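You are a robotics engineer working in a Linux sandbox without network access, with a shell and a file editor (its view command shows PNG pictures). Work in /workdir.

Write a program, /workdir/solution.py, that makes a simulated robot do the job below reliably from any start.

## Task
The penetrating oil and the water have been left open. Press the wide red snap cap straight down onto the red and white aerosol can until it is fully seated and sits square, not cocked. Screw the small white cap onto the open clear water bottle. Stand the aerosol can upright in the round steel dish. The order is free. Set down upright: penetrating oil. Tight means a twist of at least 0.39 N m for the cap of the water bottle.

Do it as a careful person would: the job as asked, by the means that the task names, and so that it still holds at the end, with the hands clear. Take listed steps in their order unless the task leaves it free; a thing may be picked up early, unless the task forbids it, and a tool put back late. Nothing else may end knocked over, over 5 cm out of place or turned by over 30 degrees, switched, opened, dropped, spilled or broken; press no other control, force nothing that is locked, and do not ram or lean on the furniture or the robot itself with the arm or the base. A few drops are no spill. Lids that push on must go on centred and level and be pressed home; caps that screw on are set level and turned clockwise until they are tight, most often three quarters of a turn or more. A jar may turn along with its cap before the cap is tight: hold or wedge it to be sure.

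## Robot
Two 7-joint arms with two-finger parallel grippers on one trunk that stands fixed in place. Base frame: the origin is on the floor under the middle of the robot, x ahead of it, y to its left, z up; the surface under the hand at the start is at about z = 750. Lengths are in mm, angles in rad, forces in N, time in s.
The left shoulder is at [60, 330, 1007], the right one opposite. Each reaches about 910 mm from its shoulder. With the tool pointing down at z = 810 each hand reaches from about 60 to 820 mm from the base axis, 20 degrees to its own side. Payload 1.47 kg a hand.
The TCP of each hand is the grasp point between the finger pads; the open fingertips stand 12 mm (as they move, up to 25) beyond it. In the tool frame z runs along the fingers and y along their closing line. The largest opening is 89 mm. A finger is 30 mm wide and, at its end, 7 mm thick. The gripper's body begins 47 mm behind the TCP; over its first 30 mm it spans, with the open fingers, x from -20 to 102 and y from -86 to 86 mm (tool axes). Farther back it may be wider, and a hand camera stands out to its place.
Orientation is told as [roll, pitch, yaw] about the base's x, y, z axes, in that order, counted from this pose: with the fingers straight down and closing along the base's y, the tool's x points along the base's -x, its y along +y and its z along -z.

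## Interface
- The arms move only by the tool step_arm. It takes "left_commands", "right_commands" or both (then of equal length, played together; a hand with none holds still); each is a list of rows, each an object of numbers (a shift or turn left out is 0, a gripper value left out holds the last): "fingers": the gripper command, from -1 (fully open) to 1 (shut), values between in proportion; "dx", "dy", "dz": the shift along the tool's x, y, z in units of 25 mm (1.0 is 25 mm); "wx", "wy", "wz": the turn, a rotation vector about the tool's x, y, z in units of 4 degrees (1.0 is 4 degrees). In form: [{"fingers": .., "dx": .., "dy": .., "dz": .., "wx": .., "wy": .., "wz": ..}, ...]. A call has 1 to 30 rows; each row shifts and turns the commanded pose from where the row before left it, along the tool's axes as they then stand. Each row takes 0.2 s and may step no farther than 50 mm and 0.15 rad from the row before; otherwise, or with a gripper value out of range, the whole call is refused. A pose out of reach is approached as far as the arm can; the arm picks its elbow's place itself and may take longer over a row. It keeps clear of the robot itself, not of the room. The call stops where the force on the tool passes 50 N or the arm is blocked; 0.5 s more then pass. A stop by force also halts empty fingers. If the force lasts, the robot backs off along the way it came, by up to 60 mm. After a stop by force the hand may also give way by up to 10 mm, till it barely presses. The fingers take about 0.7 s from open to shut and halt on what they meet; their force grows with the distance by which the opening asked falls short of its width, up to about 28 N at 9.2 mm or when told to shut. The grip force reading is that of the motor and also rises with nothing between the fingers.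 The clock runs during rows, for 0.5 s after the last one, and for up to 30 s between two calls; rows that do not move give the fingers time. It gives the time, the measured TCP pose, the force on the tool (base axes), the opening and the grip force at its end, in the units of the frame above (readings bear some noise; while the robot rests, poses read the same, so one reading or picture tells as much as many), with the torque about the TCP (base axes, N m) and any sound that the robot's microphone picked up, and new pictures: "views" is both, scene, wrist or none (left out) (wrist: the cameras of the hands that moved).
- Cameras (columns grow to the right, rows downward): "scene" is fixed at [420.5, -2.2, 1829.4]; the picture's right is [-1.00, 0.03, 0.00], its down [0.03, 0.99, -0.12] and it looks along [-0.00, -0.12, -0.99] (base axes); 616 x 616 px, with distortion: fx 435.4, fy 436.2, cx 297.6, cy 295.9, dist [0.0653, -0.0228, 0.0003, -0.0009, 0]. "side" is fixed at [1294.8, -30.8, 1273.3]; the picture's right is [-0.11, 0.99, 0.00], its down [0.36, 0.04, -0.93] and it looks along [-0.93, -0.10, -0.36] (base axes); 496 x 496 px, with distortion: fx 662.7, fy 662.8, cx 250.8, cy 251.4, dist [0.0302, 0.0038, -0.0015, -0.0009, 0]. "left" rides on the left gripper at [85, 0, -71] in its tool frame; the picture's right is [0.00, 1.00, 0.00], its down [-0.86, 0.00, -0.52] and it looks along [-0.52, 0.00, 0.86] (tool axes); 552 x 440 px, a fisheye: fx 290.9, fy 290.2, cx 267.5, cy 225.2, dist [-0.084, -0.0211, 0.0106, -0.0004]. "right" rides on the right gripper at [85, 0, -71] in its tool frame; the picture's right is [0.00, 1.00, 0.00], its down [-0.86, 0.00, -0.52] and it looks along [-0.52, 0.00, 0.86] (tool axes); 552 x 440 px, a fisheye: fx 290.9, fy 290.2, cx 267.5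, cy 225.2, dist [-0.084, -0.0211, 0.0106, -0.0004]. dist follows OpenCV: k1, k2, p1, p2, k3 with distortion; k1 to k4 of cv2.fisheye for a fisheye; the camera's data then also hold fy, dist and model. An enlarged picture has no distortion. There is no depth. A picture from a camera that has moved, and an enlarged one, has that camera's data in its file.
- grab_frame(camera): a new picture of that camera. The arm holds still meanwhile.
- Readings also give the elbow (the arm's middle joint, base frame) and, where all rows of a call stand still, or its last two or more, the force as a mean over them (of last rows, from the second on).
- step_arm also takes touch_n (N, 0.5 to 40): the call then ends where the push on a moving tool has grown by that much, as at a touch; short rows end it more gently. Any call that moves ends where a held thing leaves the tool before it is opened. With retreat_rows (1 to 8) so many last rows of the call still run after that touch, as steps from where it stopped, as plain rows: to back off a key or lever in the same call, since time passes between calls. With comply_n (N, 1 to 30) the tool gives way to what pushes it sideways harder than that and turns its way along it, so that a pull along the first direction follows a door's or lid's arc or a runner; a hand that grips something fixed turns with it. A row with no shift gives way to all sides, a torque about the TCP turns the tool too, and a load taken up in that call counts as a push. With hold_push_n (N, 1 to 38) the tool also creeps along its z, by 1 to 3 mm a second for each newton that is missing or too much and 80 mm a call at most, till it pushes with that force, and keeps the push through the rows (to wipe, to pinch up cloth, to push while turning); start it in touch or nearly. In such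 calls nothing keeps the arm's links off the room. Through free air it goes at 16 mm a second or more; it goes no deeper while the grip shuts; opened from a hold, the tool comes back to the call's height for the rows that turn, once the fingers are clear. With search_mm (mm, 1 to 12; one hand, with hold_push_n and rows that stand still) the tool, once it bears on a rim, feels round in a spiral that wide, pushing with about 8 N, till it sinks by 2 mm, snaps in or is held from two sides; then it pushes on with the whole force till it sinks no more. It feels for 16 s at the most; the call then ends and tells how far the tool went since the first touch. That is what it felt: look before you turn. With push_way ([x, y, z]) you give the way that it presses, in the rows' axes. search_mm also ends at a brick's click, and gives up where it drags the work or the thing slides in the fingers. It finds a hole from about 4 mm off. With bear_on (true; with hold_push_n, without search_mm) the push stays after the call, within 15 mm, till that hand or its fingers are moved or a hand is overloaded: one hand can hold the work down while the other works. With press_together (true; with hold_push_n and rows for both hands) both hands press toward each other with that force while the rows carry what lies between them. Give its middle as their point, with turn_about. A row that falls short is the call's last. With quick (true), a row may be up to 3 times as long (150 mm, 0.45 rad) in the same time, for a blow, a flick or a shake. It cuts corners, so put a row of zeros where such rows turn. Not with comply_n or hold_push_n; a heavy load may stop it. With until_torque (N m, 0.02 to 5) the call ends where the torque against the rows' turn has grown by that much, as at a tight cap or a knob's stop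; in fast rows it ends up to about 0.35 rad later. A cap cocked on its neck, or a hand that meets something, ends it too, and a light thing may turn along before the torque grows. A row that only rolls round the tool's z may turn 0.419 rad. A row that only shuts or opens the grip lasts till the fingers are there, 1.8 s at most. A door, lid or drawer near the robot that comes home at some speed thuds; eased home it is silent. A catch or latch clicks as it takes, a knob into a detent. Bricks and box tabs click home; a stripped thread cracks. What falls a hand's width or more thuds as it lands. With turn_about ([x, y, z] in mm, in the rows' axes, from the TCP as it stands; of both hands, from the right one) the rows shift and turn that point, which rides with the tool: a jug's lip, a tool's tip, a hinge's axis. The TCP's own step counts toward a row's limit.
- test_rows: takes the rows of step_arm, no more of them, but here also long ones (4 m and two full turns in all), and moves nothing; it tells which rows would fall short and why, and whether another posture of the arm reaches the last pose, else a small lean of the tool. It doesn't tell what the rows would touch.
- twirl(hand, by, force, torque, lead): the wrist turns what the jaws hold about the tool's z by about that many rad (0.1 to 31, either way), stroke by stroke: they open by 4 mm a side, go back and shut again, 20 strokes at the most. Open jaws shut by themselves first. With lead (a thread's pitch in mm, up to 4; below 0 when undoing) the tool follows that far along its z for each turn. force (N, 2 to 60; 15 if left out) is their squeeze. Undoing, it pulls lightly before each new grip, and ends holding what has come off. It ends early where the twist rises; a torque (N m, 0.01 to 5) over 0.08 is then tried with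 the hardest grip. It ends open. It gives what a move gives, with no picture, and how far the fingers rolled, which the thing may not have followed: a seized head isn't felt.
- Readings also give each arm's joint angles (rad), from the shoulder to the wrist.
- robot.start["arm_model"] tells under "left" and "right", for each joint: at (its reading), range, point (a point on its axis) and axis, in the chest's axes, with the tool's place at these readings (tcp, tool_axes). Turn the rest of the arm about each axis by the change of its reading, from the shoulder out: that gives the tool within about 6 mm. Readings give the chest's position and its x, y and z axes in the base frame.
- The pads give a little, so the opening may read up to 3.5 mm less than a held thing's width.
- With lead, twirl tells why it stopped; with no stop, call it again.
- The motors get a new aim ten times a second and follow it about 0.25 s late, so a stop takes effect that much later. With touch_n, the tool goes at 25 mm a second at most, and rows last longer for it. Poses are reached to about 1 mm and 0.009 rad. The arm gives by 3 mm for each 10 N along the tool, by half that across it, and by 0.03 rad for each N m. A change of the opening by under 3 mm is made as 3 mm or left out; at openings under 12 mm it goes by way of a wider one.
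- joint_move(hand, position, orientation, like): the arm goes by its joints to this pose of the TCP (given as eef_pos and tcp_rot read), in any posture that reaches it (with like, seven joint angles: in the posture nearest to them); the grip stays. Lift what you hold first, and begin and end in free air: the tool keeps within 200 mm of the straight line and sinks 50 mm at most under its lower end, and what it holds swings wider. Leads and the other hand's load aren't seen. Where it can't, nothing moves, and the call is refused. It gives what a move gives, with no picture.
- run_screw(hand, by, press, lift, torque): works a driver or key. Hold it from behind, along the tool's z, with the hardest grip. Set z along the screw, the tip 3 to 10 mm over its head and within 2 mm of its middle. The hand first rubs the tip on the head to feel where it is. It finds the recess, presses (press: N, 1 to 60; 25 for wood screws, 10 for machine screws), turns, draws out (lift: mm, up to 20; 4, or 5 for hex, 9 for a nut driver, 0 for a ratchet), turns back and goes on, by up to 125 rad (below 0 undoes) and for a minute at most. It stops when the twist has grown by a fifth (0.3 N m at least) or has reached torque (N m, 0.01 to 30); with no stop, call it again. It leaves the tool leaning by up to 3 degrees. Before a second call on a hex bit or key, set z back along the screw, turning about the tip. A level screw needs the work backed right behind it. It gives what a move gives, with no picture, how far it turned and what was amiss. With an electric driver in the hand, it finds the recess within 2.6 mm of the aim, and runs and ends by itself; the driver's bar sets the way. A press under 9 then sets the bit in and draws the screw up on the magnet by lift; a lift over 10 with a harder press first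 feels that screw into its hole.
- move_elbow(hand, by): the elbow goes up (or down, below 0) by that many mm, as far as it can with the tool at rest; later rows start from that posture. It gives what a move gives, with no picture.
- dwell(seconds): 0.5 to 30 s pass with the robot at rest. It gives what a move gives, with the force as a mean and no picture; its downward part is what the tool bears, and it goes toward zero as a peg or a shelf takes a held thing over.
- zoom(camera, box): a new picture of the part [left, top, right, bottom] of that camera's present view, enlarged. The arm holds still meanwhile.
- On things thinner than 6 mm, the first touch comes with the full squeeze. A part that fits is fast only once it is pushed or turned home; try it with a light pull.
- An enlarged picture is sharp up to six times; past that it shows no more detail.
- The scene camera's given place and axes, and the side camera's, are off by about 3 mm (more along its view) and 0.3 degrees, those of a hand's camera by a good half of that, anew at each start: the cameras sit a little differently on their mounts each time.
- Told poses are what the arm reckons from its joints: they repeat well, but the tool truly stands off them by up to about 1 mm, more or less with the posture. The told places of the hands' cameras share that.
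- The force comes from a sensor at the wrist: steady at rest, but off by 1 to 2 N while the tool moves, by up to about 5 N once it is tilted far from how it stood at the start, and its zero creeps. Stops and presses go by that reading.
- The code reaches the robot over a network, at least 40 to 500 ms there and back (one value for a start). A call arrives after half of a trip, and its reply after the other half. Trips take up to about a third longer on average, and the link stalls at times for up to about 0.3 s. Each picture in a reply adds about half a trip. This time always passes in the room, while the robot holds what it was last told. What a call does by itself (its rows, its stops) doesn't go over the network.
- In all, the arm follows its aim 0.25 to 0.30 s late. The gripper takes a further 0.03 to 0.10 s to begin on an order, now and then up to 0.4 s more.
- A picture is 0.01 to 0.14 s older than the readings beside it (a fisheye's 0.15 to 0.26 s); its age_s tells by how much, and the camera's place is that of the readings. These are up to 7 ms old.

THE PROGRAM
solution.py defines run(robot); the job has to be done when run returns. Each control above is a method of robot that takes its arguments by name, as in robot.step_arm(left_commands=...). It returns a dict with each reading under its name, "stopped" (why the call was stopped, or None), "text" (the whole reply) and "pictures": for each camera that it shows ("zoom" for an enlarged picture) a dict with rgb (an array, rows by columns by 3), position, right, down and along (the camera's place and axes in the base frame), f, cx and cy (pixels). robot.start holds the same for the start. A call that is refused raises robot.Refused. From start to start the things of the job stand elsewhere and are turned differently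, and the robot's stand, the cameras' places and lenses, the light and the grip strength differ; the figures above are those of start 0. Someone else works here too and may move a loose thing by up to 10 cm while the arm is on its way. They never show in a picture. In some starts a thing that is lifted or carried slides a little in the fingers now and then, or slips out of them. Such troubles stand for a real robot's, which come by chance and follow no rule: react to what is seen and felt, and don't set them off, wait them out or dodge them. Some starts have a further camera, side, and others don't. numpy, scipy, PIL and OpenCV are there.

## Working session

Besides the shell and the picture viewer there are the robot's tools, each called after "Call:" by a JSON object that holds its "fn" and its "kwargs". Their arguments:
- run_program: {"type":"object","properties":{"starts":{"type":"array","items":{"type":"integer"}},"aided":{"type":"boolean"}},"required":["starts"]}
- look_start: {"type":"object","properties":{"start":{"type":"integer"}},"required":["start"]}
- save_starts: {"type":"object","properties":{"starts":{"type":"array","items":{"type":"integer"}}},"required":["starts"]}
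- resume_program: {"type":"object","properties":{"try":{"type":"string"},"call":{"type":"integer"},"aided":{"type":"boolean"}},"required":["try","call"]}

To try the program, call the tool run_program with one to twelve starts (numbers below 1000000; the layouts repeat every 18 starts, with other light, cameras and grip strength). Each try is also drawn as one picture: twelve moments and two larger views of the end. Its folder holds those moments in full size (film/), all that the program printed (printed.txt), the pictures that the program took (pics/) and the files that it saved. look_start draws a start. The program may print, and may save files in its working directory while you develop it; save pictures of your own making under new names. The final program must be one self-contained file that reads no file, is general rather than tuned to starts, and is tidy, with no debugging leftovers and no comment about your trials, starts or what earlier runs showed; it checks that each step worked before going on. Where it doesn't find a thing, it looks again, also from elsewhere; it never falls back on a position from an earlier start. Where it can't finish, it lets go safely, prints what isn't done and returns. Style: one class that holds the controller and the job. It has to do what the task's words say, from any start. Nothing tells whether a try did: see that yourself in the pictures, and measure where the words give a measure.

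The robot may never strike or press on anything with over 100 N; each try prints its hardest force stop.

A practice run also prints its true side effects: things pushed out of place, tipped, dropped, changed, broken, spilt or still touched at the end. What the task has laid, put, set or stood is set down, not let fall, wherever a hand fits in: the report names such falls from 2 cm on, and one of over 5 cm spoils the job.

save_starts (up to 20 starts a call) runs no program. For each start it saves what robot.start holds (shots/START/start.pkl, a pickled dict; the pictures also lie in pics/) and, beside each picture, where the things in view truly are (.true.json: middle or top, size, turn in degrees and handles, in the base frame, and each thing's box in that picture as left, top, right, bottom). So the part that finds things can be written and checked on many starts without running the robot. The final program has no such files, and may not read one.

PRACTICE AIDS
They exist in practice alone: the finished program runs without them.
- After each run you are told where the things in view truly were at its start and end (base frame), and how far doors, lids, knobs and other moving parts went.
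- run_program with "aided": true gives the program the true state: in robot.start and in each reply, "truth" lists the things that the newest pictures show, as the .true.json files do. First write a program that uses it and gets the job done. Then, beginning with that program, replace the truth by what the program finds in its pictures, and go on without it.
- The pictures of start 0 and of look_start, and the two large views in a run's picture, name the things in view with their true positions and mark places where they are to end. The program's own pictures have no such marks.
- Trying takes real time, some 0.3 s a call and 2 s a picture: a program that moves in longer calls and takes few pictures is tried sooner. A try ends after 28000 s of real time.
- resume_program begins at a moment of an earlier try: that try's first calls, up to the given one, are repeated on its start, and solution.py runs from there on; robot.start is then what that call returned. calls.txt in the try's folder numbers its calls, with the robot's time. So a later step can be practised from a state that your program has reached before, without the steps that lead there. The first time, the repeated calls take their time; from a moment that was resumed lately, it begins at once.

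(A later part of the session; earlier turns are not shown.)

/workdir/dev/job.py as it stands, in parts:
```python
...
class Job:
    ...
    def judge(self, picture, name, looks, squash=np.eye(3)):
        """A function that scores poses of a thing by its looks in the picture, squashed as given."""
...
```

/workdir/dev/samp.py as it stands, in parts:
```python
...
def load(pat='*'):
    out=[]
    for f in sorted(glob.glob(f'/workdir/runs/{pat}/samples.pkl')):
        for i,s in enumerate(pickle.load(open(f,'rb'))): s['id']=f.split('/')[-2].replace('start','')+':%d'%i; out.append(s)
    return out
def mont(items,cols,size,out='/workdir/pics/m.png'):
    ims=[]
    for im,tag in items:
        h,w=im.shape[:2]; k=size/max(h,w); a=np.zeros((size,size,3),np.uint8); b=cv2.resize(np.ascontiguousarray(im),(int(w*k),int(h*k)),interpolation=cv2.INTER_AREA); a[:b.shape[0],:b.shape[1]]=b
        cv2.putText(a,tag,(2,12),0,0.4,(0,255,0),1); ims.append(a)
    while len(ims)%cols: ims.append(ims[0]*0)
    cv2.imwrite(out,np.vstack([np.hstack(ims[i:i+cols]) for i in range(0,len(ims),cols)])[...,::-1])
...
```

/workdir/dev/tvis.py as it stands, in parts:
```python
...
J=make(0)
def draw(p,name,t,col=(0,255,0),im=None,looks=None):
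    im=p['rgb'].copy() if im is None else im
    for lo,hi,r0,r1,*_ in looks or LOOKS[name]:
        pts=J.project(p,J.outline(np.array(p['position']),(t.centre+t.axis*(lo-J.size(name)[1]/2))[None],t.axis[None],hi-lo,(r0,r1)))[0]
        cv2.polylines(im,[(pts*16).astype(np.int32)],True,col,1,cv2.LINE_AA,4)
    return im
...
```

```bash
cd /workdir; sed -n 830,1180p dev/job.py
```

```text
        state = self.forward(hand, self.joints(hand)[None])
        middle = self.pose(hand)[3] + self.joints(hand)[6] * (state.lines[0, 6] @ state.frame[0, :, 2])
        self.fingers(hand, 48)
        self.move(hand, self.pose(hand) * (1 - SPIN) + middle * SPIN)
        for _ in range(8):
            if self.stroke(hand, middle, 2.8) > TIGHT_ENOUGH:
                self.tight = self.turned > 2.0
                if self.tight:
                    return
                self.stroke(hand, middle, -self.turned - 0.8)
                self.turned = 0.0
        raise RuntimeError('the cap does not get tight')

    def bottle_closed(self):
        return self.tight and 'capped bottle' in self.things

    def close_bottle(self):
        """One step toward a bottle with its cap screwed tight."""
        name = 'capped bottle' if 'capped bottle' in self.things else 'bottle'
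        if name == 'bottle':
            self.need('bottle', 'cap')
            if not self.upright('cap'):
                return self.carry(self.plan_tumble('cap'))
        plan = self.cheapest(self.plan_hold(name, *hands) for hands in (HANDS, HANDS[::-1]))
        if not plan:
            self.need('cap')
            return self.bring_near('cap', 'bottle', 190)
        self.hold_bottle(name, plan)
        if plan.carry:
            self.turned, self.tight = 0.0, False
            self.set_onto(plan.carry, 'bottle')
            self.set_down('capped bottle', self.foot('bottle'))
            del self.things['bottle']
        return self.screw_cap(plan.watch.hand)

    # ------------------------------------------------------------------ the job

    def attempt(self, action, *arguments, **options):
        """Do something that may go wrong; tell whether it went well."""
        try:
            action(*arguments, **options)
        except (RuntimeError, self.robot.Refused) as trouble:
            print(trouble)
            return False
        return True

    def take_stock(self):
        """Clear the hands and survey the table, unless nothing has moved since the last survey."""
        if not self.surveyed:
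            self.clear_hands()
            self.survey()
            self.surveyed = True

    def run(self):
        goals = ((self.bottle_closed, self.close_bottle, 'the water bottle is not screwed shut'),
                 (self.can_closed, self.close_can, 'the lid is not pressed home on the can'),
                 (self.can_in_dish, self.stand_can, 'the can does not stand in the dish'))
        for done, step, _ in goals * 2:
            for _ in range(ATTEMPTS):
                if self.attempt(self.take_stock):
                    if done():
                        break
                    self.attempt(step)
                    self.surveyed = False
        self.attempt(self.take_stock)
        for done, _, lack in goals:
            if not done():
                print('Not done:', lack)

    # ------------------------------------------------------------------ seeing

    @staticmethod
    def project(picture, points):
        """Pixel places of points."""
        axes = np.array([picture['right'], picture['down'], picture['along']], np.float32)
        local = (points - np.asarray(picture['position'])).astype(np.float32) @ axes.T
        off = np.hypot(local[..., 0], local[..., 1]) + 1e-6
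        bend = list(picture.get('dist', (0, 0)))
        if picture.get('model') == 'fisheye':
            slope = np.arctan2(off, local[..., 2])
        else:
            slope, bend = off / np.maximum(local[..., 2], off / 1.5), bend[:2]
        scale = slope * np.polyval(np.float32([*bend[::-1], 1]), slope ** 2) / off
        focus = np.float32([picture['f'], picture.get('fy', picture['f'])])
        return local[..., :2] * scale[..., None] * focus + np.float32([picture['cx'], picture['cy']])

    @staticmethod
    def colours(picture, blur):
        """Logarithmic colours, whose differences depend neither on the light nor on the colour cast."""
        return np.log(cv2.GaussianBlur(picture['rgb'].astype(np.float32), (0, 0), blur) + 10)

    @staticmethod
    def sample(image, pixels):
        """The image at rows of pixel places; NaN outside it."""
        return cv2.remap(image, pixels.astype(np.float32), None, cv2.INTER_LINEAR, borderValue=(np.nan,) * 3)

    @staticmethod
    def outline(eye, bases, axes, length, radii):
        """Points in order round the outlines of steep cones as an eye sees them: far arc, side, near arc, side."""
        sight, radius = eye - bases, np.mean(radii)
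        level = np.sum(sight * axes, 1, keepdims=True)
        toward = sight - level * axes + 1e-6
        distance = np.linalg.norm(toward, axis=1, keepdims=True)
        toward /= distance
        graze = np.arccos(np.minimum(radius / distance, 1))
        near = np.where(level > length / 2, length, 0.0)
        far = np.where(distance > radius, length - near, near)
        last = np.where(np.abs(level - length / 2) > length / 2, 2 * np.pi - graze, -graze)
        corners = np.array([(-graze, far), (graze, far), (graze, near), (last, near), (last, far)])
        side = 5 if length > 2 * radius else 2
        parts = [np.arange(count) / count for count in (10, side, 16, side)]
        angle, height = np.concatenate([first + (second - first) * part
                                        for first, second, part in zip(corners, corners[1:], parts)], -1)[..., None]
        spokes = np.cos(angle) * toward[:, None] + np.sin(angle) * np.cross(axes, toward)[:, None]
        return bases[:, None] + height * axes[:, None] + np.interp(height, (0, length), radii) * spokes

    def contrast(self, picture, colours, points, cue, depth, gap):
        """How well, up to 1, the colours change across each outline as the cue says, from a gap outside it."""
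        pixels = self.project(picture, points)
        along = np.gradient(pixels, axis=1)
        lengths = np.linalg.norm(along, axis=2) + 1e-6
        outward = along[..., ::-1] * np.float32((1, -1)) / lengths[..., None]
        outward *= np.sign(np.sum(outward * (pixels - pixels.mean(1, keepdims=True)), (1, 2)) * depth)[:, None, None]
        outward *= picture['f'] / np.linalg.norm(points - picture['position'], axis=2, keepdims=True)
        outside, total = self.sample(colours, pixels + gap * outward), 0
        for inset in (min(gap, abs(depth)), abs(depth)):
            change = self.sample(colours, pixels - inset * outward) - outside
            strength = change @ np.float32(cue) if np.ndim(cue) else cue * np.linalg.norm(change, axis=2)
            total += np.sum(np.nan_to_num(np.tanh(strength)) * lengths, 1) / lengths.sum(1) / 2
        return total

    def softened(self, picture, centre, gap):
        """The picture's colours, blurred to suit a gap at a place."""
        return self.colours(picture, max(0.4 * gap * picture['f'] / np.linalg.norm(centre - picture['position']), 0.6))

    def fit(self, picture, judge, thing, freedoms, stages, stiffness=0.0):
        """Move a thing along its freedoms (changes of centre and axis), in stages of (gap, reach), to its best score."""
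        best = np.zeros(len(freedoms))
        for gap, reach in stages:
            colours = self.softened(picture, thing.centre, gap)
            for span, count in ((reach, 2 * int(np.ceil(reach / gap)) + 1), (0.6 * gap, 5)):
                grid = np.meshgrid(*[np.linspace(-span, span, count)] * len(freedoms))
                moves = best + np.stack(grid, -1).reshape(-1, len(freedoms))
                centres, axes = np.split(np.r_[thing.centre, thing.axis] + moves @ freedoms, 2, 1)
                axes = axes / np.linalg.norm(axes, axis=1, keepdims=True)
                scores = judge(colours, centres, axes, gap)
                peak = np.argmax(scores - stiffness * np.linalg.norm(moves, axis=1))
                best = moves[peak]
        return SimpleNamespace(centre=centres[peak], axis=axes[peak], score=scores[peak])

    def judge(self, picture, name, looks, squash=np.eye(3)):
        """A function that scores poses of a thing by its looks in the picture, squashed as given."""
        def match(colours, centres, axes, gap):
            total = 0
            for low, high, *radii, cue, depth, weight in looks:
                bases = centres + axes * (low - self.size(name)[1] / 2)
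                points = self.outline(picture['position'], bases, axes, high - low, radii) - centres[:, None]
                points = centres[:, None] + points @ squash
                total += weight * self.contrast(picture, colours, points, cue, depth, gap)
            return total / sum(look[-1] for look in looks)
        return match

    def calibrate(self, hand, picture):
        """Find from the outlines of the open fingers how far the hand camera sits off its told place."""
        place, frame = self.tool(hand)
        finger = np.vstack([np.linspace(first, last, int(np.linalg.norm(last - first) / 4) + 2, endpoint=False)
                            for first, last in zip(FINGER, FINGER[1:])])

        def match(colours, centres, _, gap):
            return np.mean([self.contrast(picture, colours, centres[:, None] + finger * (1, side, 1) @ frame.T,
                                          DARK, gap, gap) for side in (-1, 1)], 0)

        found = self.fit(picture, match, SimpleNamespace(centre=place, axis=UP), np.eye(6)[:3], ((2, 8), (0.7, 2)))
        if found.score > self.mounts[hand].score:
            self.mounts[hand] = SimpleNamespace(centre=(found.centre - place) @ frame, score=found.score)

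    def corrected(self, camera, picture):
        error = self.tool(camera)[1] @ self.mounts[camera].centre if camera in HANDS else self.scene_error
        return dict(picture, position=picture['position'] - error)

    def look(self, camera):
        """A new picture, with the camera where it truly is."""
        picture = self.robot.grab_frame(camera=camera)['pictures'][camera]
        if camera in HANDS and self.now[camera + '_width'] > OPEN - 1:
            self.calibrate(camera, picture)
        self.pictures[camera] = self.corrected(camera, picture)
        return self.pictures[camera]

    def zoom(self, camera, point, reach):
        """The part of the camera's last view that lies within a reach of a point, enlarged."""
        picture = self.pictures[camera]
        corner = np.array(picture['rgb'].shape[1::-1]) - 1
        half = min(reach * picture['f'] / np.linalg.norm(point - picture['position']), corner.min() / 2)
        middle = np.clip(self.project(picture, point), half, corner - half)
        box = np.r_[middle - half, middle + half].round().tolist()
        return self.corrected(camera, self.robot.zoom(camera=camera, box=box)['pictures']['zoom'])

    def settle(self, picture, name, thing, reach=6):
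        """Fit a thing that stands or lies on the table to the picture."""
        freedoms = np.eye(6)[:2]
        if abs(thing.axis[2]) < 0.7:
            freedoms = np.vstack([freedoms, np.r_[0, 0, 0, np.cross(UP, thing.axis) * 2 / self.size(name)[1]]])
        return self.fit(picture, self.judge(picture, name, LOOKS[name]), thing, freedoms, ((3, reach), (1.2, 2.4)))

    def scan(self, picture, name, feet, axes, gap):
        """The likeliest few poses of a thing that rests on one of the places with one of the axes."""
        radius, height = self.size(name)
        places = feet + UP * (height / 2 if abs(axes[0][2]) > 0.7 else radius)
        pixels = self.project(picture, places)
        places = places[((pixels > 0) & (pixels < picture['rgb'].shape[1::-1])).all(1)]
        if not len(places):
            return []
        match, colours = self.judge(picture, name, LOOKS[name]), self.softened(picture, places.mean(0), gap)
        parts = np.array_split(places, len(places) // 4000 + 1)
        scores = np.array([np.concatenate([match(colours, part, np.tile(axis, (len(part), 1)), gap) for part in parts])
                           for axis in axes])
        found, best = [], scores.max(0)
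        for _ in range(5):
            peak = best.argmax()
            found.append(self.settle(picture, name, SimpleNamespace(centre=places[peak],
                                                                    axis=axes[scores[:, peak].argmax()])))
            best[np.linalg.norm(places - places[peak], axis=1) < 25] = -1
        return sorted(found, key=lambda thing: -thing.score)

    def ground(self, spacing):
        """Places on the table or on the dish's floor where a thing may rest."""
        feet = np.stack(np.mgrid[230:1020:spacing, -520:520:spacing, TABLE:TABLE + 1], -1).reshape(-1, 3)
        if 'dish' in self.things:
            feet[np.hypot(*(feet - self.things['dish'].centre)[:, :2].T) < 60, 2] += SEATS['dish']
        return feet

    def find(self, camera, name, lying=False):
        """The best match for a thing anywhere in the camera's last view, checked in an enlarged picture."""
        radius, height = self.size(name)
        gap = radius / 4 if lying else 4.0
        axes = self.bearing(np.arange(20) * np.pi / 10) if lying else [UP]
        best = SimpleNamespace(score=0.0)
        for guess in self.scan(self.pictures[camera], name, self.ground(gap), axes, gap)[:3]:
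            if guess.score > max(0.5 * SEEN[name], best.score - 0.25):
                found = self.settle(self.zoom(camera, guess.centre, radius + height / 2 + 25), name, guess)
                best = max(best, found, key=lambda thing: thing.score)
        best.name = name
        return best

    def spot(self, camera, *names):
        """Note the one of these things that the camera's last view shows best; tell whether it shows any."""
        found = [self.find(camera, name) for name in names]
        if max(thing.score - SEEN[thing.name] for thing in found) < 0.12:
            found += [self.find(camera, name, lying=True) for name in names if name in TUMBLES]
        best = max(found, key=lambda thing: thing.score - SEEN[thing.name])
        if best.score > SEEN[best.name]:
            self.things[best.name] = best
        return best.score > SEEN[best.name]

    def spot_all(self, camera):
        """Note what the camera shows of the things not found yet; tell whether all are found now."""
        self.look(camera)
        complete = 'dish' in self.things or self.spot(camera, 'dish')
        for top, base in (('cap', 'bottle'), ('lid', 'can')):
            whole = 'capped ' + base
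            if top not in self.things and whole not in self.things:
                complete &= self.spot(camera, top) if base in self.things else self.spot(camera, top, whole)
            if base not in self.things and whole not in self.things:
                complete &= self.spot(camera, base)
        return complete

    def survey(self):
        """Find the things from the scene camera, and what that does not show from the hands."""
        self.things = {}
        complete = self.spot_all('scene')
        if self.things:
            self.map_clutter(self.pictures['scene'])
        for hand in HANDS:
            if not complete:
                shoulder = self.arms[hand].shoulder
                pose = np.r_[470, 0.3 * shoulder[1], TABLE + 370, -np.sign(shoulder[1]) * 2.6, 0]
                plan = self.choose(hand, np.tile(pose, (8, 1, 1)), np.zeros(8))
                if plan:
                    self.travel(hand, plan.postures[0], pose)
                    complete = self.spot_all(hand)
                    self.travel(hand, self.parked(hand))

    def inspect(self, hand, name):
        """Where the hand camera sees a thing that should be near its last known place."""
        known, picture = self.things[name], self.look(hand)
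        around = np.stack(np.mgrid[-60:61:4, -60:61:4, 0:1], -1).reshape(-1, 3)
        radius, height = self.size(name)
        rest = known.centre - UP * (height / 2 if abs(known.axis[2]) > 0.7 else radius)
        found = self.scan(picture, name, rest + around, [known.axis], 4.0)
        if not found or found[0].score < SEEN[name] - 0.08:
            raise RuntimeError(f'the {name} is not where it was')
        return found[0]

    def inspect_neck(self, hand):
        """Where exactly the neck is of the bottle that the other hand holds."""
        self.look(hand)
        picture = self.zoom(hand, self.foot('bottle') + SEATS['bottle'] * UP, 45)
        return self.fit(picture, self.judge(picture, 'bottle', HELD_LOOKS['bottle']), self.things['bottle'],
                        np.eye(6)[:2], ((1.2, 10), (0.5, 1)), 0.003)

    def inspect_held(self, hand, name, guess):
        """Where a held thing is, which may have slid and turned between the pads."""
        frame, gap = self.tool(hand)[1], 0.8 if name == 'cap' else 2.0
        picture = self.zoom(hand, guess.centre, 42) if name == 'cap' else self.pictures[hand]
        match = self.judge(picture, name, HELD_LOOKS[name])
        freedoms = np.vstack([np.r_[0, 0, 0, np.cross(frame[:, 1], guess.axis) / 50],
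                              np.c_[frame.T[[0, 2, 1]], np.zeros((3, 3))]])
        rough = self.fit(picture, match, guess, freedoms[:3], ((gap, 8 + 5 * gap),), 0.006)
        return self.fit(picture, match, rough, freedoms, ((0.6 * gap, 1.8 * gap),), 0.006)

    def rings(self, name, thing, margin):
        """Points round a thing's foot and top, a margin outside it."""
        radius, height = self.size(name)
        side = np.cross(thing.axis, UP) if abs(thing.axis[2]) < 0.9 else np.array([1.0, 0, 0])
        ring = self.bearing(np.arange(12) * np.pi / 6)[:, :2] @ [side, np.cross(thing.axis, side)]
        return np.vstack([thing.centre + ring * (radius + margin) + thing.axis * end * (height / 2 + margin)
                          for end in (-1, 1)])

    def map_clutter(self, picture):
        """Map how far each place on the table is from anything that is neither bare wood nor a thing of the job."""
        colours = self.colours(picture, 1.0)
        known = np.zeros(colours.shape[:2], np.uint8)
        for name, thing in self.things.items():
            outline = cv2.convexHull(self.project(picture, self.rings(name, thing, 14)))
            cv2.fillConvexPoly(known, outline.astype(np.int32), 1)
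        pixels = self.project(picture, TABLE_GRID)
        table = self.sample(colours, pixels)
        warmth = table[..., :1] - table[..., 1:]
        grey = (warmth < np.nanpercentile(warmth, 70, axis=(0, 1)) - (0.3, 0.5)).all(-1)
        edges = cv2.morphologyEx(np.nan_to_num(table), cv2.MORPH_GRADIENT, np.ones((3, 3))).max(2) > 0.7
        clutter = grey | edges | np.isnan(table[..., 0])
        clutter &= ~(self.sample(known.astype(np.float32), pixels) > 0.5)
        clutter &= TABLE_GRID[..., 0] > min(thing.centre[0] for thing in self.things.values()) - 20
        clutter = ndimage.binary_opening(clutter, np.ones((2, 2)))
        self.clearing = ndimage.distance_transform_edt(~clutter) * CELL

    def free_room(self, x, y):
        """How far these places are from clutter."""
        if self.clearing is None:
            return np.full(np.shape(x), 300.0)
        rows = np.clip((x - TABLE_GRID[0, 0, 0]) / CELL + 0.5, 0, TABLE_GRID.shape[0] - 1).astype(int)
        columns = np.clip((y - TABLE_GRID[0, 0, 1]) / CELL + 0.5, 0, TABLE_GRID.shape[1] - 1).astype(int)
        return self.clearing[rows, columns]


def run(robot):
    Job(robot).run()
```

```bash
cd /workdir; cat dev/wrap.py; cat dev/rep.sh; cat solution.py; cat dev/show.py; cat dev/samp.py
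```

```text
# development wrapper: logging and (optionally) true state in place of vision
import sys,pickle,time,traceback,builtins,numpy as np
from types import SimpleNamespace as NS
import job
from job import Job,TABLE,UP,HANDS
from base import proj
np.set_printoptions(precision=2,suppress=True,linewidth=190)
NAMES={'penetrating oil can':'can','lid':'lid','cap of the water bottle':'cap','bottle of water':'bottle','steel parts dish':'dish'}
class Spy:
    def __init__(s,robot):
        s.robot=robot; s.Refused=robot.Refused; s.T={}; s.f=open('log.txt','w'); s.n=0; s.clock=0; s.last=None
        s.start=robot.start
        if 'arm_model' not in s.start:
            st=pickle.load(open('/workdir/shots/0/start.pkl','rb')); s.start=dict(s.start,arm_model=st['arm_model'],pictures=st['pictures'])
        s.take(s.start)
    def log(s,*a): print(*a,file=s.f,flush=True)
    def take(s,r):
        for t in r.get('truth',[]):
            n=NAMES.get(t['name'])
            if n:
                o=s.T.get(n)
                if o and (np.linalg.norm(np.subtract(o['centre'],t['centre']))>0.5 or o['tilt']!=t['tilt']): s.log('        ~',n,[int(v) for v in t['centre']],t['tilt'],int(t['yaw']))
                s.T[n]=t
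    def __getattr__(s,name):
        fn=getattr(s.robot,name)
        def call(**k):
            s.n+=1; r=fn(**k); 
            who=[f.name for f in traceback.extract_stack()[:-1] if f.filename.endswith('job.py')][2:]
            if 'clock' in r:
                h=k.get('hand') or ('left' if 'left_commands' in k else 'right'); s.clock=r['clock']
                s.log(f"{s.n} [{r['clock']:.1f}]",'/'.join(who[-3:]),h[0],r[h+'_eef_pos'],'F',r[h+'_ft_force'],'Mz',r[h+'_moment'][2],'w',r[h+'_width'],r[h+'_finger_force'],(r['stopped'] or '')[:110],r.get('heard') or '')
            s.take(r); return r
        return call
class Dev(Job):
    def __init__(s,spy):
        s.spy=spy; s.samples=[]; Job.__init__(s,spy)
    def keep(s,kind,name,pic,**k):
        s.samples.append(dict(kind=kind,name=name,pic=pic,truth=dict(s.spy.T),**k))
    def err(s,name,t):
        T=s.spy.T.get(name.split()[-1] if name!='capped can' else 'can')
        return T and np.subtract(t.centre,T['centre']).round(1).tolist()
    def travel(s,hand,posture,pose=None):
        Job.travel(s,hand,posture,pose); d=np.abs(s.joints(hand)-posture).max()
        if d>0.1: s.spy.log('   posture off',posture,s.joints(hand))
    def choose(s,*a,**k):
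        p=Job.choose(s,*a,**k)
        s.spy.log('   plan',traceback.extract_stack()[-2].name,a[0],p and (round(float(p.cost),1),np.degrees(p.path[min(2,len(p.path)-1),3:]).round().tolist(),p.path[-min(2,len(p.path)),:2].round().tolist())); return p
    def zoom(s,*a):
        s.lastzoom=Job.zoom(s,*a); return s.lastzoom
    def settle(s,pic,name,thing,*a,**k):
        t=Job.settle(s,pic,name,thing,*a,**k)
        if pic is getattr(s,'lastzoom',None): s.keep('zoom',name,pic,found=t)
        return t
    def find(s,camera,name,lying=False):
        t=Job.find(s,camera,name,lying)
        s.spy.log('   V find',camera,name,'lying'*lying,'%.2f'%t.score,*((t.centre.round(),s.err(name,t)) if t.score else ())); return t
    def survey(s):
        Job.survey(s); s.keep('scene',None,s.pictures['scene'])
        s.spy.log('   V survey',{n:(t.centre.round().tolist(),round(float(t.score),2),t.axis.round(1).tolist() if t.axis[2]<.9 else '') for n,t in s.things.items()},s.scene_error)
    def inspect(s,hand,name):
        try: t=Job.inspect(s,hand,name)
        except RuntimeError: s.keep('hand',name,s.pictures[hand],tool=s.tool(hand),found=None,known=s.things[name]); raise
        s.keep('hand',name,s.pictures[hand],tool=s.tool(hand),found=t)
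        s.spy.log('   V inspect',hand,name,'%.2f'%t.score,'err',s.err(name,t),'miss',t.centre-s.things[name].centre,'mount',s.mounts[hand].centre,'#%d'%(len(s.samples)-1)); return t
    def inspect_held(s,hand,name,guess):
        t=Job.inspect_held(s,hand,name,guess); x,R=s.tool(hand)
        s.keep('held',name,s.lastzoom if name=='cap' else s.pictures[hand],tool=(x,R),guess=guess,found=t)
        s.spy.log('   V held',name,'%.2f'%t.score,'err',s.err(name,t),'slid',(t.centre-guess.centre)@R,'tilt %.1f'%np.degrees(np.cross(guess.axis,t.axis)@R[:,1]),'#%d'%(len(s.samples)-1)); return t
    def inspect_neck(s,hand):
        t=Job.inspect_neck(s,hand); s.keep('neck','bottle',s.lastzoom,tool=s.tool(hand),found=t)
        s.spy.log('   V neck %.2f'%t.score,'err',s.err('bottle',t),'miss',t.centre-s.things['bottle'].centre,'#%d'%(len(s.samples)-1)); return t
    def stroke(s,*a):
        t=Job.stroke(s,*a); s.spy.log('   V stroke %.0f deg %.2f'%(np.degrees(s.turned),t)); return t
def go(robot,cls=Dev):
    spy=Spy(robot); job.print=lambda *a:(spy.log('!!',*a),print(f'[{spy.clock:.0f}]',*a)); J=None
    try: J=cls(spy); J.run()
    except SystemExit as e: print(e)
    except Exception: spy.log(traceback.format_exc()); print(traceback.format_exc()[-600:])
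    pickle.dump(J.samples,open('samples.pkl','wb'))
#!/bin/bash
# rep.sh RUN : compact report of a run
for d in /workdir/runs/$1_*; do echo "== $(basename $d)"; grep -h "!!\|V neck\|V held\|V stroke\|Error\|thud\|posture off" $d/log.txt | sed 's/^ *V //' | cut -c1-${2:-120}; done
import sys; sys.path.insert(0,'/workdir/dev')
import wrap
wrap.job.ATTEMPTS=3
def run(robot): wrap.go(robot)
from tvis import *
import job
def show(pat,ids=None,f=None,cols=5,size=380):
    S=load(pat); it=[]
    for s in S:
        k=int(s['id'].split(':')[1])
        if (ids and k not in ids) or (f and not f(s)): continue
        t=s.get('found') or s.get('known'); im=s['pic']['rgb']
        if t is not None: im=draw(s['pic'],s['name'],t,looks=job.HELD_LOOKS[s['name']] if s['kind'] in('held','neck') else None)
        it.append((im,'%s %s %.2f'%(s['id'],s['name'],getattr(t,'score',0))))
    mont(it[:40],cols,size)
if __name__=='__main__': show(sys.argv[1],[int(v) for v in sys.argv[2:]],cols=min(5,len(sys.argv)-2))
import pickle,glob,cv2,numpy as np
def load(pat='*'):
    out=[]
    for f in sorted(glob.glob(f'/workdir/runs/{pat}/samples.pkl')):
        for i,s in enumerate(pickle.load(open(f,'rb'))): s['id']=f.split('/')[-2].replace('start','')+':%d'%i; out.append(s)
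    return out
def mont(items,cols,size,out='/workdir/pics/m.png'):
    ims=[]
    for im,tag in items:
        h,w=im.shape[:2]; k=size/max(h,w); a=np.zeros((size,size,3),np.uint8); b=cv2.resize(np.ascontiguousarray(im),(int(w*k),int(h*k)),interpolation=cv2.INTER_AREA); a[:b.shape[0],:b.shape[1]]=b
        cv2.putText(a,tag,(2,12),0,0.4,(0,255,0),1); ims.append(a)
    while len(ims)%cols: ims.append(ims[0]*0)
    cv2.imwrite(out,np.vstack([np.hstack(ims[i:i+cols]) for i in range(0,len(ims),cols)])[...,::-1])
if __name__=='__main__':
    S=[s for s in load('017_start150') if s['kind']!='scene']
    mont([(s['pic']['rgb'],s['kind']+' '+s['name']) for s in S],7,225)
```

View /workdir/start0/pics/000_scene.png

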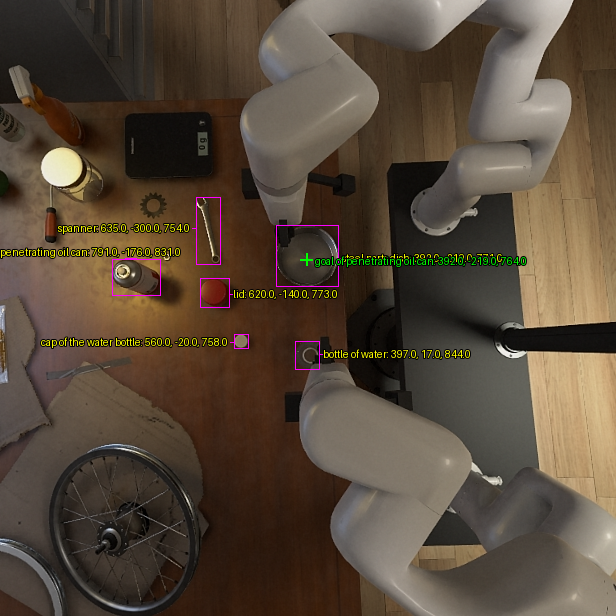

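```bash
cd /workdir; cat > /tmp/lay.py <<'E'
import json,glob,numpy as np
N={'penetrating oil can':'can','lid':'lid','cap of the water bottle':'cap','bottle of water':'bottle','steel parts dish':'dish'}
for k in range(18):
    f=glob.glob(f'shots/{k}/pics/*scene*.true.json')[0]
    T=json.load(open(f))
    T=T if isinstance(T,list) else T.get('things',T)
    print(k,' '.join('%s(%d,%d)'%(N[t['name']],*t['centre'][:2]) for t in T if t['name'] in N))
print([ (t['name'],[int(v) for v in t.get('centre',t.get('top',[0]))]) for t in T])
E
python3 /tmp/lay.py; cat dev/tvis.py; cat dev/tplan.py
```

```text
0 can(791,-176) bottle(397,17) dish(392,-219) lid(620,-140) cap(560,-20)
1 can(531,33) bottle(512,126) dish(451,-148)
2 can(758,-50) bottle(532,188) dish(470,-75) lid(720,-140) cap(660,-20)
3 can(809,-124) bottle(284,55) dish(370,-229) cap(460,-20) lid(520,-140)
4 can(589,-41) bottle(471,49) dish(506,-216)
5 can(732,-64) bottle(448,85) dish(441,-163) lid(620,-90) cap(560,30)
6 can(883,-157) bottle(532,182) dish(428,42) lid(670,-90) cap(610,30)
7 can(783,-49) bottle(557,134) dish(474,-142)
8 can(774,21) bottle(416,151) dish(333,-133) lid(520,-40) cap(460,80)
9 can(737,-120) bottle(423,86) dish(442,-209) cap(560,30)
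10 can(720,-146) bottle(313,194) dish(299,-78) lid(520,-140) cap(460,-20)
11 can(779,-39) bottle(542,105) dish(422,-72)
12 can(784,-19) bottle(299,122) cap(460,80) dish(273,-110) lid(520,-40)
13 can(678,9) bottle(507,304) dish(413,-32) lid(620,-90) cap(560,30)
14 can(759,-137) bottle(443,68) dish(451,-120) lid(670,-140) cap(610,-20)
15 can(821,-111) bottle(267,81) lid(520,-140) dish(336,-123) cap(460,-20)
16 can(780,-83) bottle(537,133) dish(472,-100)
17 can(814,-166) bottle(491,45) cap(560,30) dish(357,-201)
[('penetrating oil can', [814, -166, 831]), ('bottle of water', [491, 45, 844]), ('nipple dish', [357, -201, 764]), ('cap of the water bottle', [560, 30, 758]), ('steel parts dish', [357, -201, 771])]
import sys,time,glob
from tplan import *
from samp import load,mont
import cv2
J=make(0)
def draw(p,name,t,col=(0,255,0),im=None,looks=None):
    im=p['rgb'].copy() if im is None else im
    for lo,hi,r0,r1,*_ in looks or LOOKS[name]:
        pts=J.project(p,J.outline(np.array(p['position']),(t.centre+t.axis*(lo-J.size(name)[1]/2))[None],t.axis[None],hi-lo,(r0,r1)))[0]
        cv2.polylines(im,[(pts*16).astype(np.int32)],True,col,1,cv2.LINE_AA,4)
    return im
def grid(name,lo,hi,step,z=0):
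    return np.stack(np.mgrid[lo[0]:hi[0]:step,lo[1]:hi[1]:step,0:1],-1).reshape(-1,3)+[0,0,TABLE+z+J.size(name)[1]/2]
def tru(s,name):
    t=s['truth'].get(name.split()[-1])
    if t is None or t['tilt']>5: return None
    return np.r_[t['centre'][:2],t['foot_top_z'][0]+J.size(name)[1]/2]
if __name__=='__main__':
    S=load(); res={}
    for s in S:
        if s['kind'] not in('hand','handzoom','scenezoom'): continue
        n=s['name']; c=tru(s,n)
        if c is None: continue
        g=grid(n,c-61,c+61,4.); g[:,2]=c[2]
        f=sorted(J.scan(s['pic'],n,g,[UP],4),key=lambda t:-t.score); e=f[0].centre-c
        other=[t.score for t in f if np.linalg.norm(t.centre-f[0].centre)>15]
        res.setdefault((s['kind'],n),[]).append((np.hypot(*e[:2]),f[0].score,max(other+[0]),s['id']))
    for k,v in sorted(res.items()):
        a=np.array([x[:3] for x in v]); print(k,len(v),'err med %.1f max %.1f'%(np.median(a[:,0]),a[:,0].max()),'score min %.2f med %.2f'%(a[:,1].min(),np.median(a[:,1])),'false max %.2f'%a[:,2].max(),[(x[3],round(float(x[0]),1),round(float(x[1]),2)) for x in v if x[0]>(12 if 'scene' in k[0] else 4)][:6])
import sys,pickle,json,time,numpy as np
from types import SimpleNamespace as NS
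from job import *
np.set_printoptions(precision=2,suppress=True,linewidth=170)
NAMES={'penetrating oil can':'can','lid':'lid','cap of the water bottle':'cap','bottle of water':'bottle','steel parts dish':'dish'}
CAPS={1:(610,80),4:(660,-20),7:(660,30),9:(560,30),11:(660,30),16:(660,-20),17:(560,30)}
def truth(i):
    T={}
    for j in (i%18,108+i%18,126+i%18):
      for c in ('scene','side','left','right'):
        try: t=json.load(open(f'/workdir/shots/{j}/pics/000_{c}.true.json'))
        except FileNotFoundError: continue
        for x in (t if isinstance(t,list) else t['things']):
            if x['name'] in NAMES: T[NAMES[x['name']]]=np.array(x['centre'])
    if 'cap' not in T: T['cap']=np.r_[CAPS[i%18],758.]
    if 'lid' not in T: T['lid']=T['cap']+(60,-120,15)
    return T
def make(i):
    s=pickle.load(open(f'/workdir/shots/{i}/start.pkl','rb')); J=Job(NS(start=s))
    J.things={n:NS(centre=np.r_[c[:2],TABLE+J.size(n)[1]/2],axis=UP) for n,c in truth(i).items()}
    for h,y in (('left',520),('right',-520)):
        az=np.arctan2(y-J.arms[h].shoulder[1],240)
        q,ok=J.inverse(h,np.array([[300,y,1130,az,0.]]),np.array([[0,0,0,1.5,0,1.5,0.]]),40); s[h+'_joint angles']=q[0]
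    return J
def show(tag,p):
    if not p: print('  ',tag,None); return
    g=p.path[2]; e=p.path[-2]
    print('  ',tag,p.hand,'cost %.1f'%p.cost,'head %d tilt %d'%tuple(np.degrees(g[3:])),'->',e[:2].round(),'%d'%np.degrees(e[3]),'lift %d'%(p.path[min(4,len(p.path)-1),2]-g[2]),p.postures[0])
if __name__=='__main__':
  for i in map(int,sys.argv[1:]):
    J=make(i); t=time.time(); print(i,{n:t.centre[:2].astype(int).tolist() for n,t in J.things.items()})
    for a,b in (HANDS,HANDS[::-1]):
        p=J.plan_hold(a,b)
        if p: print('   turner',a,'%.1f'%p.cost,'watch %.1f'%p.watch.cost,'carry %.1f'%p.carry.cost); show('hold',p.hold)
    print('   t %.1f'%(time.time()-t)); t=time.time()
    show('lid',J.plan_onto('lid','can',85,False)); 
    D=J.things['dish'].centre
    show('shift',J.plan_shift('can',lambda s:J.reach_cost(s)+np.hypot(*(s-D)[:,:2].T)/40)); print('   t %.1f'%(time.time()-t))
```

```bash
cd /workdir; grep -h "V held" runs/019*/log.txt runs/020*/log.txt | sed 's/^ *V //' | cut -c1-130; cat dev/tlid.py | head -50
```

```text
held cap 0.44 err [6.2, 2.6, 11.1] slid [  8.75   0.   -12.47] tilt -7.0 #14
held cap 0.43 err [-1.7, -0.0, -2.1] slid [-0.7   0.    0.32] tilt 2.8 #15
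held lid 0.83 err [2.7, -2.6, -0.0] slid [0.54 0.   1.2 ] tilt -1.2 #28
held lid 0.78 err [4.3, -2.3, 4.4] slid [ 3.78  0.   -3.84] tilt 1.4 #29
held capped can 0.54 err [-0.4, -1.5, 7.5] slid [-0.9  -0.    0.78] tilt -1.4 #55
held capped can 0.47 err [-0.1, -2.2, 6.9] slid [-0.3  -0.    0.78] tilt -0.8 #56
held cap 0.92 err [0.6, 0.9, 0.6] slid [-0.68 -0.36  0.12] tilt 0.3 #15
held cap 0.91 err [-0.6, 1.5, -0.9] slid [-1.42 -0.14  0.89] tilt -0.0 #16
held lid 0.67 err [0.1, 1.0, -6.4] slid [-0.36  1.56  2.96] tilt -9.9 #30
held lid 0.76 err [-3.2, 4.5, -1.1] slid [ 4.  0. -4.] tilt -17.9 #31
held lid 0.84 err [0.6, 1.0, -1.9] slid [-0.    0.36  1.52] tilt -7.2 #45
held lid 0.89 err [0.8, 3.0, 2.3] slid [ 2.68  0.72 -3.04] tilt -6.8 #46
held capped can 0.55 err [0.7, 0.9, 6.1] slid [-0.84  0.84  0.84] tilt -1.3 #60
held capped can 0.47 err [-0.1, -0.5, 2.1] slid [-0.36  0.84  4.76] tilt 1.8 #61
held lid 0.87 err [0.9, 0.3, -3.7] slid [0.24 0.36 4.36] tilt -13.4 #50
held lid 0.86 err [0.4, 3.5, 1.2] slid [ 3.64  0.84 -0.24] tilt -12.6 #51
held lid 0.84 err [-0.1, 3.3, 1.5] slid [ 3.64  0.36 -0.6 ] tilt -12.1 #52
held lid 0.87 err [0.1, 3.4, 0.8] slid [ 4.    0.36 -0.6 ] tilt -13.8 #53
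held cap 0.91 err [-0.9, -0.8, 0.0] slid [-0.46  0.22  0.66] tilt -3.4 #28
held cap 0.91 err [-0.7, -1.3, -0.6] slid [-0.58  0.36  0.92] tilt -2.7 #29
held lid 0.93 err [0.8, 1.0, -0.9] slid [-0.48 -1.2   1.04] tilt -3.3 #43
held lid 0.95 err [2.0, -0.2, 3.5] slid [ 3.4  -0.84 -3.16] tilt -0.9 #44
held capped can 0.59 err [-0.8, -0.4, 4.3] slid [-1.08 -0.72  3.4 ] tilt -0.3 #69
held capped can 0.59 err [-0.4, -0.7, 4.4] slid [-1.64 -0.84  3.04] tilt -0.5 #70
held cap 0.93 err [-0.5, 0.3, 2.1] slid [ 0.91 -1.08 -1.71] tilt 1.3 #28
held cap 0.92 err [-2.0, -0.2, 0.8] slid [ 0.58 -1.3  -1.14] tilt 0.3 #29
held lid 0.93 err [-0.5, 1.2, -1.2] slid [-0.16 -0.36  0.96] tilt -3.9 #43
held lid 0.96 err [1.2, 0.8, 3.3] slid [ 3.4  -0.84 -2.96] tilt -1.4 #44
held capped can 0.56 err [-0.1, -0.0, 2.9] slid [-1.76  0.    4.32] tilt -0.7 #72
held capped can 0.48 err [-2.0, -0.1, 3.5] slid [ 0.44 -0.    3.4 ] tilt 2.3 #73
from tvis import *
S=[s for s in pickle.load(open('/tmp/S.pkl','rb')) if s['kind']=='held' and s['name']=='lid']
for s in S:
    x,R=s['tool']; c,a=s['guess']; s['guess']=NS(centre=x+R@(c*(1,0,1)),axis=R@a); s['w']=59.5
last=None
for s in load('0[12][90]*'):
    if s['kind']=='held' and s['name']=='lid' and 'found' in s:
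        s['w']=65.5 if last and int(s['id'].split(':')[1])-1==last else 59.5; last=int(s['id'].split(':')[1]); S.append(s)
def run(lo,hi,r0,r1,a,b,stiff=0.0,reach=6):
    E=[]
    for s in S:
        x,R=s['tool']; g=s['guess']; p=s['pic']; p['position']=np.array(p['position']); q=1-s['w']/66; y=R[:,1]; u=np.cross(y,g.axis)
        M=np.eye(3)-a*q*np.outer(y,y)+b*q*np.outer(u,u)
        free=np.vstack([np.r_[0,0,0,u/50],np.c_[R.T[[0,2,1]],np.zeros((3,3))]]); m=J.judge(p,'lid',((lo,hi,r0,r1,RED,20,1),),M)
        f=J.fit(p,m,g,free[:3],((2,reach),),stiff); f=J.fit(p,m,f,free,((1.2,2.3),),stiff)
        foot=(f.centre-f.axis*22.75)-(g.centre-g.axis*22.75)
        E.append((foot@u,foot@g.axis,np.degrees(np.cross(g.axis,f.axis)@y),f.score))
    return np.array(E)
if __name__=='__main__':
  print([s['id'] for s in S])
  for P in ((0,46,31.5,29.5,0,0),(0,46,32.5,31,1,1),(0,45,33,31,1,.5),(0,44,33,31,1,.5),(0,44,33,31,1,0),(0,43,33,31,1,.5),(0,44,33,31.5,1,.5),(0,44,33,30.5,1,.5)):
    E=run(*P); print(P,'mean',E.mean(0),'sd',E.std(0))
```

```bash
cd /workdir/dev; cat > /tmp/t.py <<'E'
import sys; sys.path.insert(0,'/workdir/dev')
from tlid import *
def run2(lo,hi,r0,r1,a,b,stiff=0.003,reach=14):
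    E=[]
    for s in S:
        x,R=s['tool']; g=s['guess']; p=s['pic']; p['position']=np.array(p['position']); q=1-s['w']/66; y=R[:,1]; u=np.cross(y,g.axis)
        M=np.eye(3)-a*q*np.outer(y,y)+b*q*np.outer(u,u)
        free=np.c_[R.T[[0,2,1]],np.zeros((3,3))]; m=J.judge(p,'lid',((lo,hi,r0,r1,RED,20,1),),M)
        f=J.fit(p,m,g,free[:2],((2,reach),),stiff); f=J.fit(p,m,f,free,((1.2,3.6),),stiff)
        d=f.centre-g.centre
        E.append((d@u,d@y,d@g.axis,f.score))
    return np.array(E)
w=np.array([s['w'] for s in S]); print(w)
for P in ((0,46,31.5,29.5,0,0),(0,44,33,31,0,0),(0,44,33,31,1,.5),(0,44,33,31,1,1),(0,45.5,33,31,1,1),(0,45.5,33,31,1,.5),(0,45.5,33,32,1,.5),(0,45.5,32.5,31,1,.5)):
    E=run2(*P); print(P,'sq mean',E[w<60].mean(0),'sd',E[w<60].std(0),'round',E[w>60].mean(0),'sd',E[w>60].std(0))
E=run2(0,44,33,31,1,.5)
for s,e in zip(S,E): print(s['id'],s['w'],e, 'tilt %.0f'%np.degrees(np.arccos(-s['tool'][1][2,2])))
E
python3 /tmp/t.py
```

```text
[59.5 59.5 59.5 59.5 59.5 59.5 59.5 59.5 59.5 65.5 65.5 65.5 59.5 65.5 59.5 65.5 65.5 65.5 59.5 65.5 59.5 65.5]
(0, 46, 31.5, 29.5, 0, 0) sq mean [-0.77  0.23 -1.06  0.87] sd [1.71 0.84 1.17 0.04] round [-1.03  0.04  2.72  0.8 ] sd [2.44 1.13 2.5  0.12]
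(0, 44, 33, 31, 0, 0) sq mean [ 0.54  0.23 -3.55  0.86] sd [2.1  0.84 0.91 0.04] round [0.57 0.51 2.08 0.81] sd [2.27 1.11 2.47 0.11]
(0, 44, 33, 31, 1, 0.5) sq mean [ 0.33 -0.21 -1.7   0.88] sd [1.93 0.86 1.28 0.06] round [0.47 0.45 2.23 0.81] sd [2.3  1.16 2.46 0.11]
(0, 44, 33, 31, 1, 1) sq mean [ 0.58 -0.17 -2.75  0.8 ] sd [2.54 0.85 1.88 0.04] round [0.48 0.45 2.25 0.8 ] sd [2.39 1.16 2.46 0.11]
(0, 45.5, 33, 31, 1, 1) sq mean [ 0.95 -0.19 -4.13  0.8 ] sd [2.56 0.92 1.96 0.04] round [1.15 0.35 0.44 0.79] sd [2.5  1.21 2.53 0.12]
(0, 45.5, 33, 31, 1, 0.5) sq mean [ 0.34 -0.18 -3.19  0.88] sd [2.08 0.82 1.23 0.06] round [0.77 0.49 0.75 0.8 ] sd [2.34 1.18 2.45 0.12]
(0, 45.5, 33, 32, 1, 0.5) sq mean [ 1.07  0.   -6.02  0.87] sd [1.75 0.9  1.44 0.06] round [ 1.66  0.65 -0.99  0.81] sd [2.02 1.09 2.56 0.11]
(0, 45.5, 32.5, 31, 1, 0.5) sq mean [ 0.29 -0.18 -3.19  0.87] sd [1.89 0.82 1.21 0.07] round [0.31 0.51 1.06 0.8 ] sd [2.38 1.08 2.4  0.11]
016_23:20 59.5 [ 0.16 -0.84 -1.87  0.94] tilt 35
017_144:20 59.5 [-1.23 -0.84  0.27  0.91] tilt 35
017_146:20 59.5 [-2.44 -1.2  -4.81  0.84] tilt 50
017_150:20 59.5 [ 0.46  0.48 -0.55  0.87] tilt 50
017_152:23 59.5 [ 2.16  0.72 -1.66  0.91] tilt 35
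017_155:9 59.5 [-2.23  0.84 -2.2   0.92] tilt 35
017_157:20 59.5 [-1.17 -0.   -1.11  0.76] tilt 20
017_161:9 59.5 [ 0.35 -0.36 -2.98  0.93] tilt 35
019_162:28 59.5 [ 0.07  1.56 -1.37  0.91] tilt 35
019_162:29 65.5 [2.06 2.04 0.85 0.91] tilt 35
020_163:30 65.5 [ 3.56  2.04 -1.32  0.64] tilt 0
020_163:31 65.5 [-4.56 -0.    8.16  0.63] tilt 10
020_163:45 59.5 [ 3.69 -0.84 -2.83  0.79] tilt 20
020_163:46 65.5 [ 3.44 -0.84  0.11  0.82] tilt 27
020_166:50 59.5 [ 4.16 -0.36 -1.92  0.75] tilt 0
020_166:51 65.5 [0.12 1.2  2.24 0.79] tilt 13
020_166:52 65.5 [-0.24  0.84  2.6   0.78] tilt 13
020_166:53 65.5 [0.   0.84 2.6  0.78] tilt 12
020_173:43 59.5 [ 0.35 -1.56 -0.54  0.92] tilt 35
020_173:44 65.5 [ 0.03 -1.2   2.27  0.95] tilt 35
020_179:43 59.5 [-0.08 -0.36 -0.53  0.93] tilt 35
020_179:44 65.5 [-0.2  -0.84  2.58  0.95] tilt 35
```

```bash
cd /workdir; for d in runs/019_start162 runs/020_*; do echo $d; grep -h "V find scene\|V survey" $d/log.txt | awk '/survey/{print s; s=""; next}{n=""; for(i=4;i<=NF;i++){ if($i ~ /^[0-9]\.[0-9][0-9]$/){s=s" | "n$i; break} n=n$i" "}}'; done; grep -c thud runs/01[6-9]*/log.txt runs/020*/log.txt | grep -v ":0"
```

```text
runs/019_start162
 | dish 0.73 | cap 0.96 | capped bottle 0.49 | bottle 0.81 | lid 0.81 | capped can 0.48 | can 0.70
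 | dish 0.74 | cap 0.56 | capped bottle 0.81 | lid 0.80 | capped can 0.49 | can 0.70
 | dish 0.75 | cap 0.55 | capped bottle 0.82 | lid 0.00 | capped can 0.56 | lid lying 0.40 | capped can lying 0.37
 | dish 0.75 | cap 0.50 | capped bottle 0.81 | lid 0.44 | capped can 0.78
 | dish 0.54 | cap 0.57 | capped bottle 0.81 | lid 0.49 | capped can 0.72
runs/020_start163
 | dish 0.80 | cap 0.97 | capped bottle 0.45 | bottle 0.80 | lid 0.85 | capped can 0.48 | can 0.73
 | dish 0.81 | cap 0.54 | capped bottle 0.77 | lid 0.85 | capped can 0.48 | can 0.72
 | dish 0.81 | cap 0.53 | capped bottle 0.77 | lid 0.85 | capped can 0.48 | can 0.72
 | dish 0.81 | cap 0.54 | capped bottle 0.77 | lid 0.47 | capped can 0.79
 | dish 0.69 | cap 0.54 | capped bottle 0.77 | lid 0.43 | capped can 0.80
runs/020_start166
 | dish 0.80 | cap 0.97 | capped bottle 0.50 | bottle 0.86 | lid 0.87 | capped can 0.51 | can 0.73
 | dish 0.81 | cap 0.97 | capped bottle 0.50 | bottle 0.86 | lid 0.87 | capped can 0.51 | can 0.73
 | dish 0.81 | cap 0.97 | capped bottle 0.50 | bottle 0.86 | lid 0.87 | capped can 0.51 | can 0.73
 | dish 0.81 | cap 0.97 | capped bottle 0.50 | bottle 0.86 | lid 0.87 | capped can 0.51 | can 0.73
 | dish 0.81 | cap 0.97 | capped bottle 0.51 | bottle 0.86 | lid 0.41 | capped can 0.60 | lid lying 0.47 | capped can lying 0.38
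 | dish 0.81 | cap 0.96 | capped bottle 0.51 | bottle 0.86 | lid 0.41 | capped can 0.60 | lid lying 0.47 | capped can lying 0.38
 | dish 0.81 | cap 0.96 | capped bottle 0.51 | bottle 0.86 | lid 0.42 | capped can 0.61 | lid lying 0.47 | capped can lying 0.40
 | dish 0.81 | cap 0.96 | capped bottle 0.53 | bottle 0.86 | lid 0.42 | capped can 0.67 | lid lying 0.49 | capped can lying 0.39
 | dish 0.81 | cap 0.96 | capped bottle 0.51 | bottle 0.86 | lid 0.42 | capped can 0.56 | lid lying 0.47 | capped can lying 0.42
 | dish 0.81 | cap 0.96 | capped bottle 0.51 | bottle 0.86 | lid 0.43 | capped can 0.56 | lid lying 0.46 | capped can lying 0.39
 | dish 0.81 | cap 0.96 | capped bottle 0.51 | bottle 0.85 | lid 0.43 | capped can 0.56 | lid lying 0.46 | capped can lying 0.40
 | dish 0.81 | cap 0.96 | capped bottle 0.51 | bottle 0.85 | lid 0.43 | capped can 0.56 | lid lying 0.46 | capped can lying 0.40
 | dish 0.81 | cap 0.96 | capped bottle 0.51 | bottle 0.85 | lid 0.43 | capped can 0.56 | lid lying 0.45 | capped can lying 0.40
 | dish 0.81 | cap 0.96 | capped bottle 0.51 | bottle 0.86 | lid 0.43 | capped can 0.56 | lid lying 0.46 | capped can lying 0.40
 | dish 0.81 | cap 0.96 | capped bottle 0.51 | bottle 0.85 | lid 0.43 | capped can 0.56 | lid lying 0.45 | capped can lying 0.39
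 | dish 0.81 | cap 0.97 | capped bottle 0.53 | bottle 0.85 | lid 0.42 | capped can 0.68
 | dish 0.81 | cap 0.97 | capped bottle 0.53 | bottle 0.86 | lid 0.42 | capped can 0.67
 | dish 0.81 | cap 0.97 | capped bottle 0.53 | bottle 0.86 | lid 0.42 | capped can 0.67 | lid lying 0.49 | capped can lying 0.39
 | dish 0.81 | cap 0.96 | capped bottle 0.53 | bottle 0.86 | lid 0.42 | capped can 0.67 | lid lying 0.49 | capped can lying 0.37
runs/020_start173
 | dish 0.81 | cap 0.96 | capped bottle 0.50 | bottle 0.72 | lid 0.91 | capped can 0.51 | can 0.72
 | dish 0.81 | cap 0.95 | capped bottle 0.51 | bottle 0.72 | lid 0.91 | capped can 0.51 | can 0.72
 | dish 0.81 | cap 0.60 | capped bottle 0.74 | lid 0.91 | capped can 0.51 | can 0.72
 | dish 0.81 | cap 0.60 | capped bottle 0.74 | lid 0.41 | capped can 0.82
 | dish 0.80 | cap 0.60 | capped bottle 0.74 | lid 0.46 | capped can 0.84
 | dish 0.59 | cap 0.64 | capped bottle 0.74 | lid 0.45 | capped can 0.82
runs/020_start179
 | dish 0.87 | cap 0.98 | capped bottle 0.46 | bottle 0.87 | lid 0.88 | capped can 0.54 | can 0.64
 | dish 0.86 | cap 0.96 | capped bottle 0.50 | bottle 0.87 | lid 0.88 | capped can 0.53 | can 0.64
 | dish 0.87 | cap 0.51 | capped bottle 0.86 | lid 0.88 | capped can 0.53 | can 0.65
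 | dish 0.87 | cap 0.53 | capped bottle 0.85 | lid 0.37 | capped can 0.63 | lid lying 0.52 | capped can lying 0.40
 | dish 0.87 | cap 0.54 | capped bottle 0.85 | lid 0.51 | capped can 0.82
 | dish 0.66 | cap 0.51 | capped bottle 0.85 | lid 0.47 | capped can 0.80
runs/017_start159/log.txt:1
```

```bash
cd /workdir/dev; cat > /tmp/t.py <<'E'
import sys; sys.path.insert(0,'/workdir/dev')
from tvis import *
it=[]
for s in load('0[12][90]*'):
    if s['kind']=='zoom' and s['name']=='capped can' and s['found'].axis[2]>.9:
        T=s['truth']
        if 'lid' in T and T['lid']['centre'][2]>880 and np.hypot(*(s['found'].centre-T['can']['centre'])[:2])<30 and '166' not in s['id']:
            it.append((draw(s['pic'],s['name'],s['found']),'%s %.2f'%(s['id'],s['found'].score)))
print(len(it)); mont(it[:15],5,280)
E
python3 /tmp/t.py
```

```text
11
```

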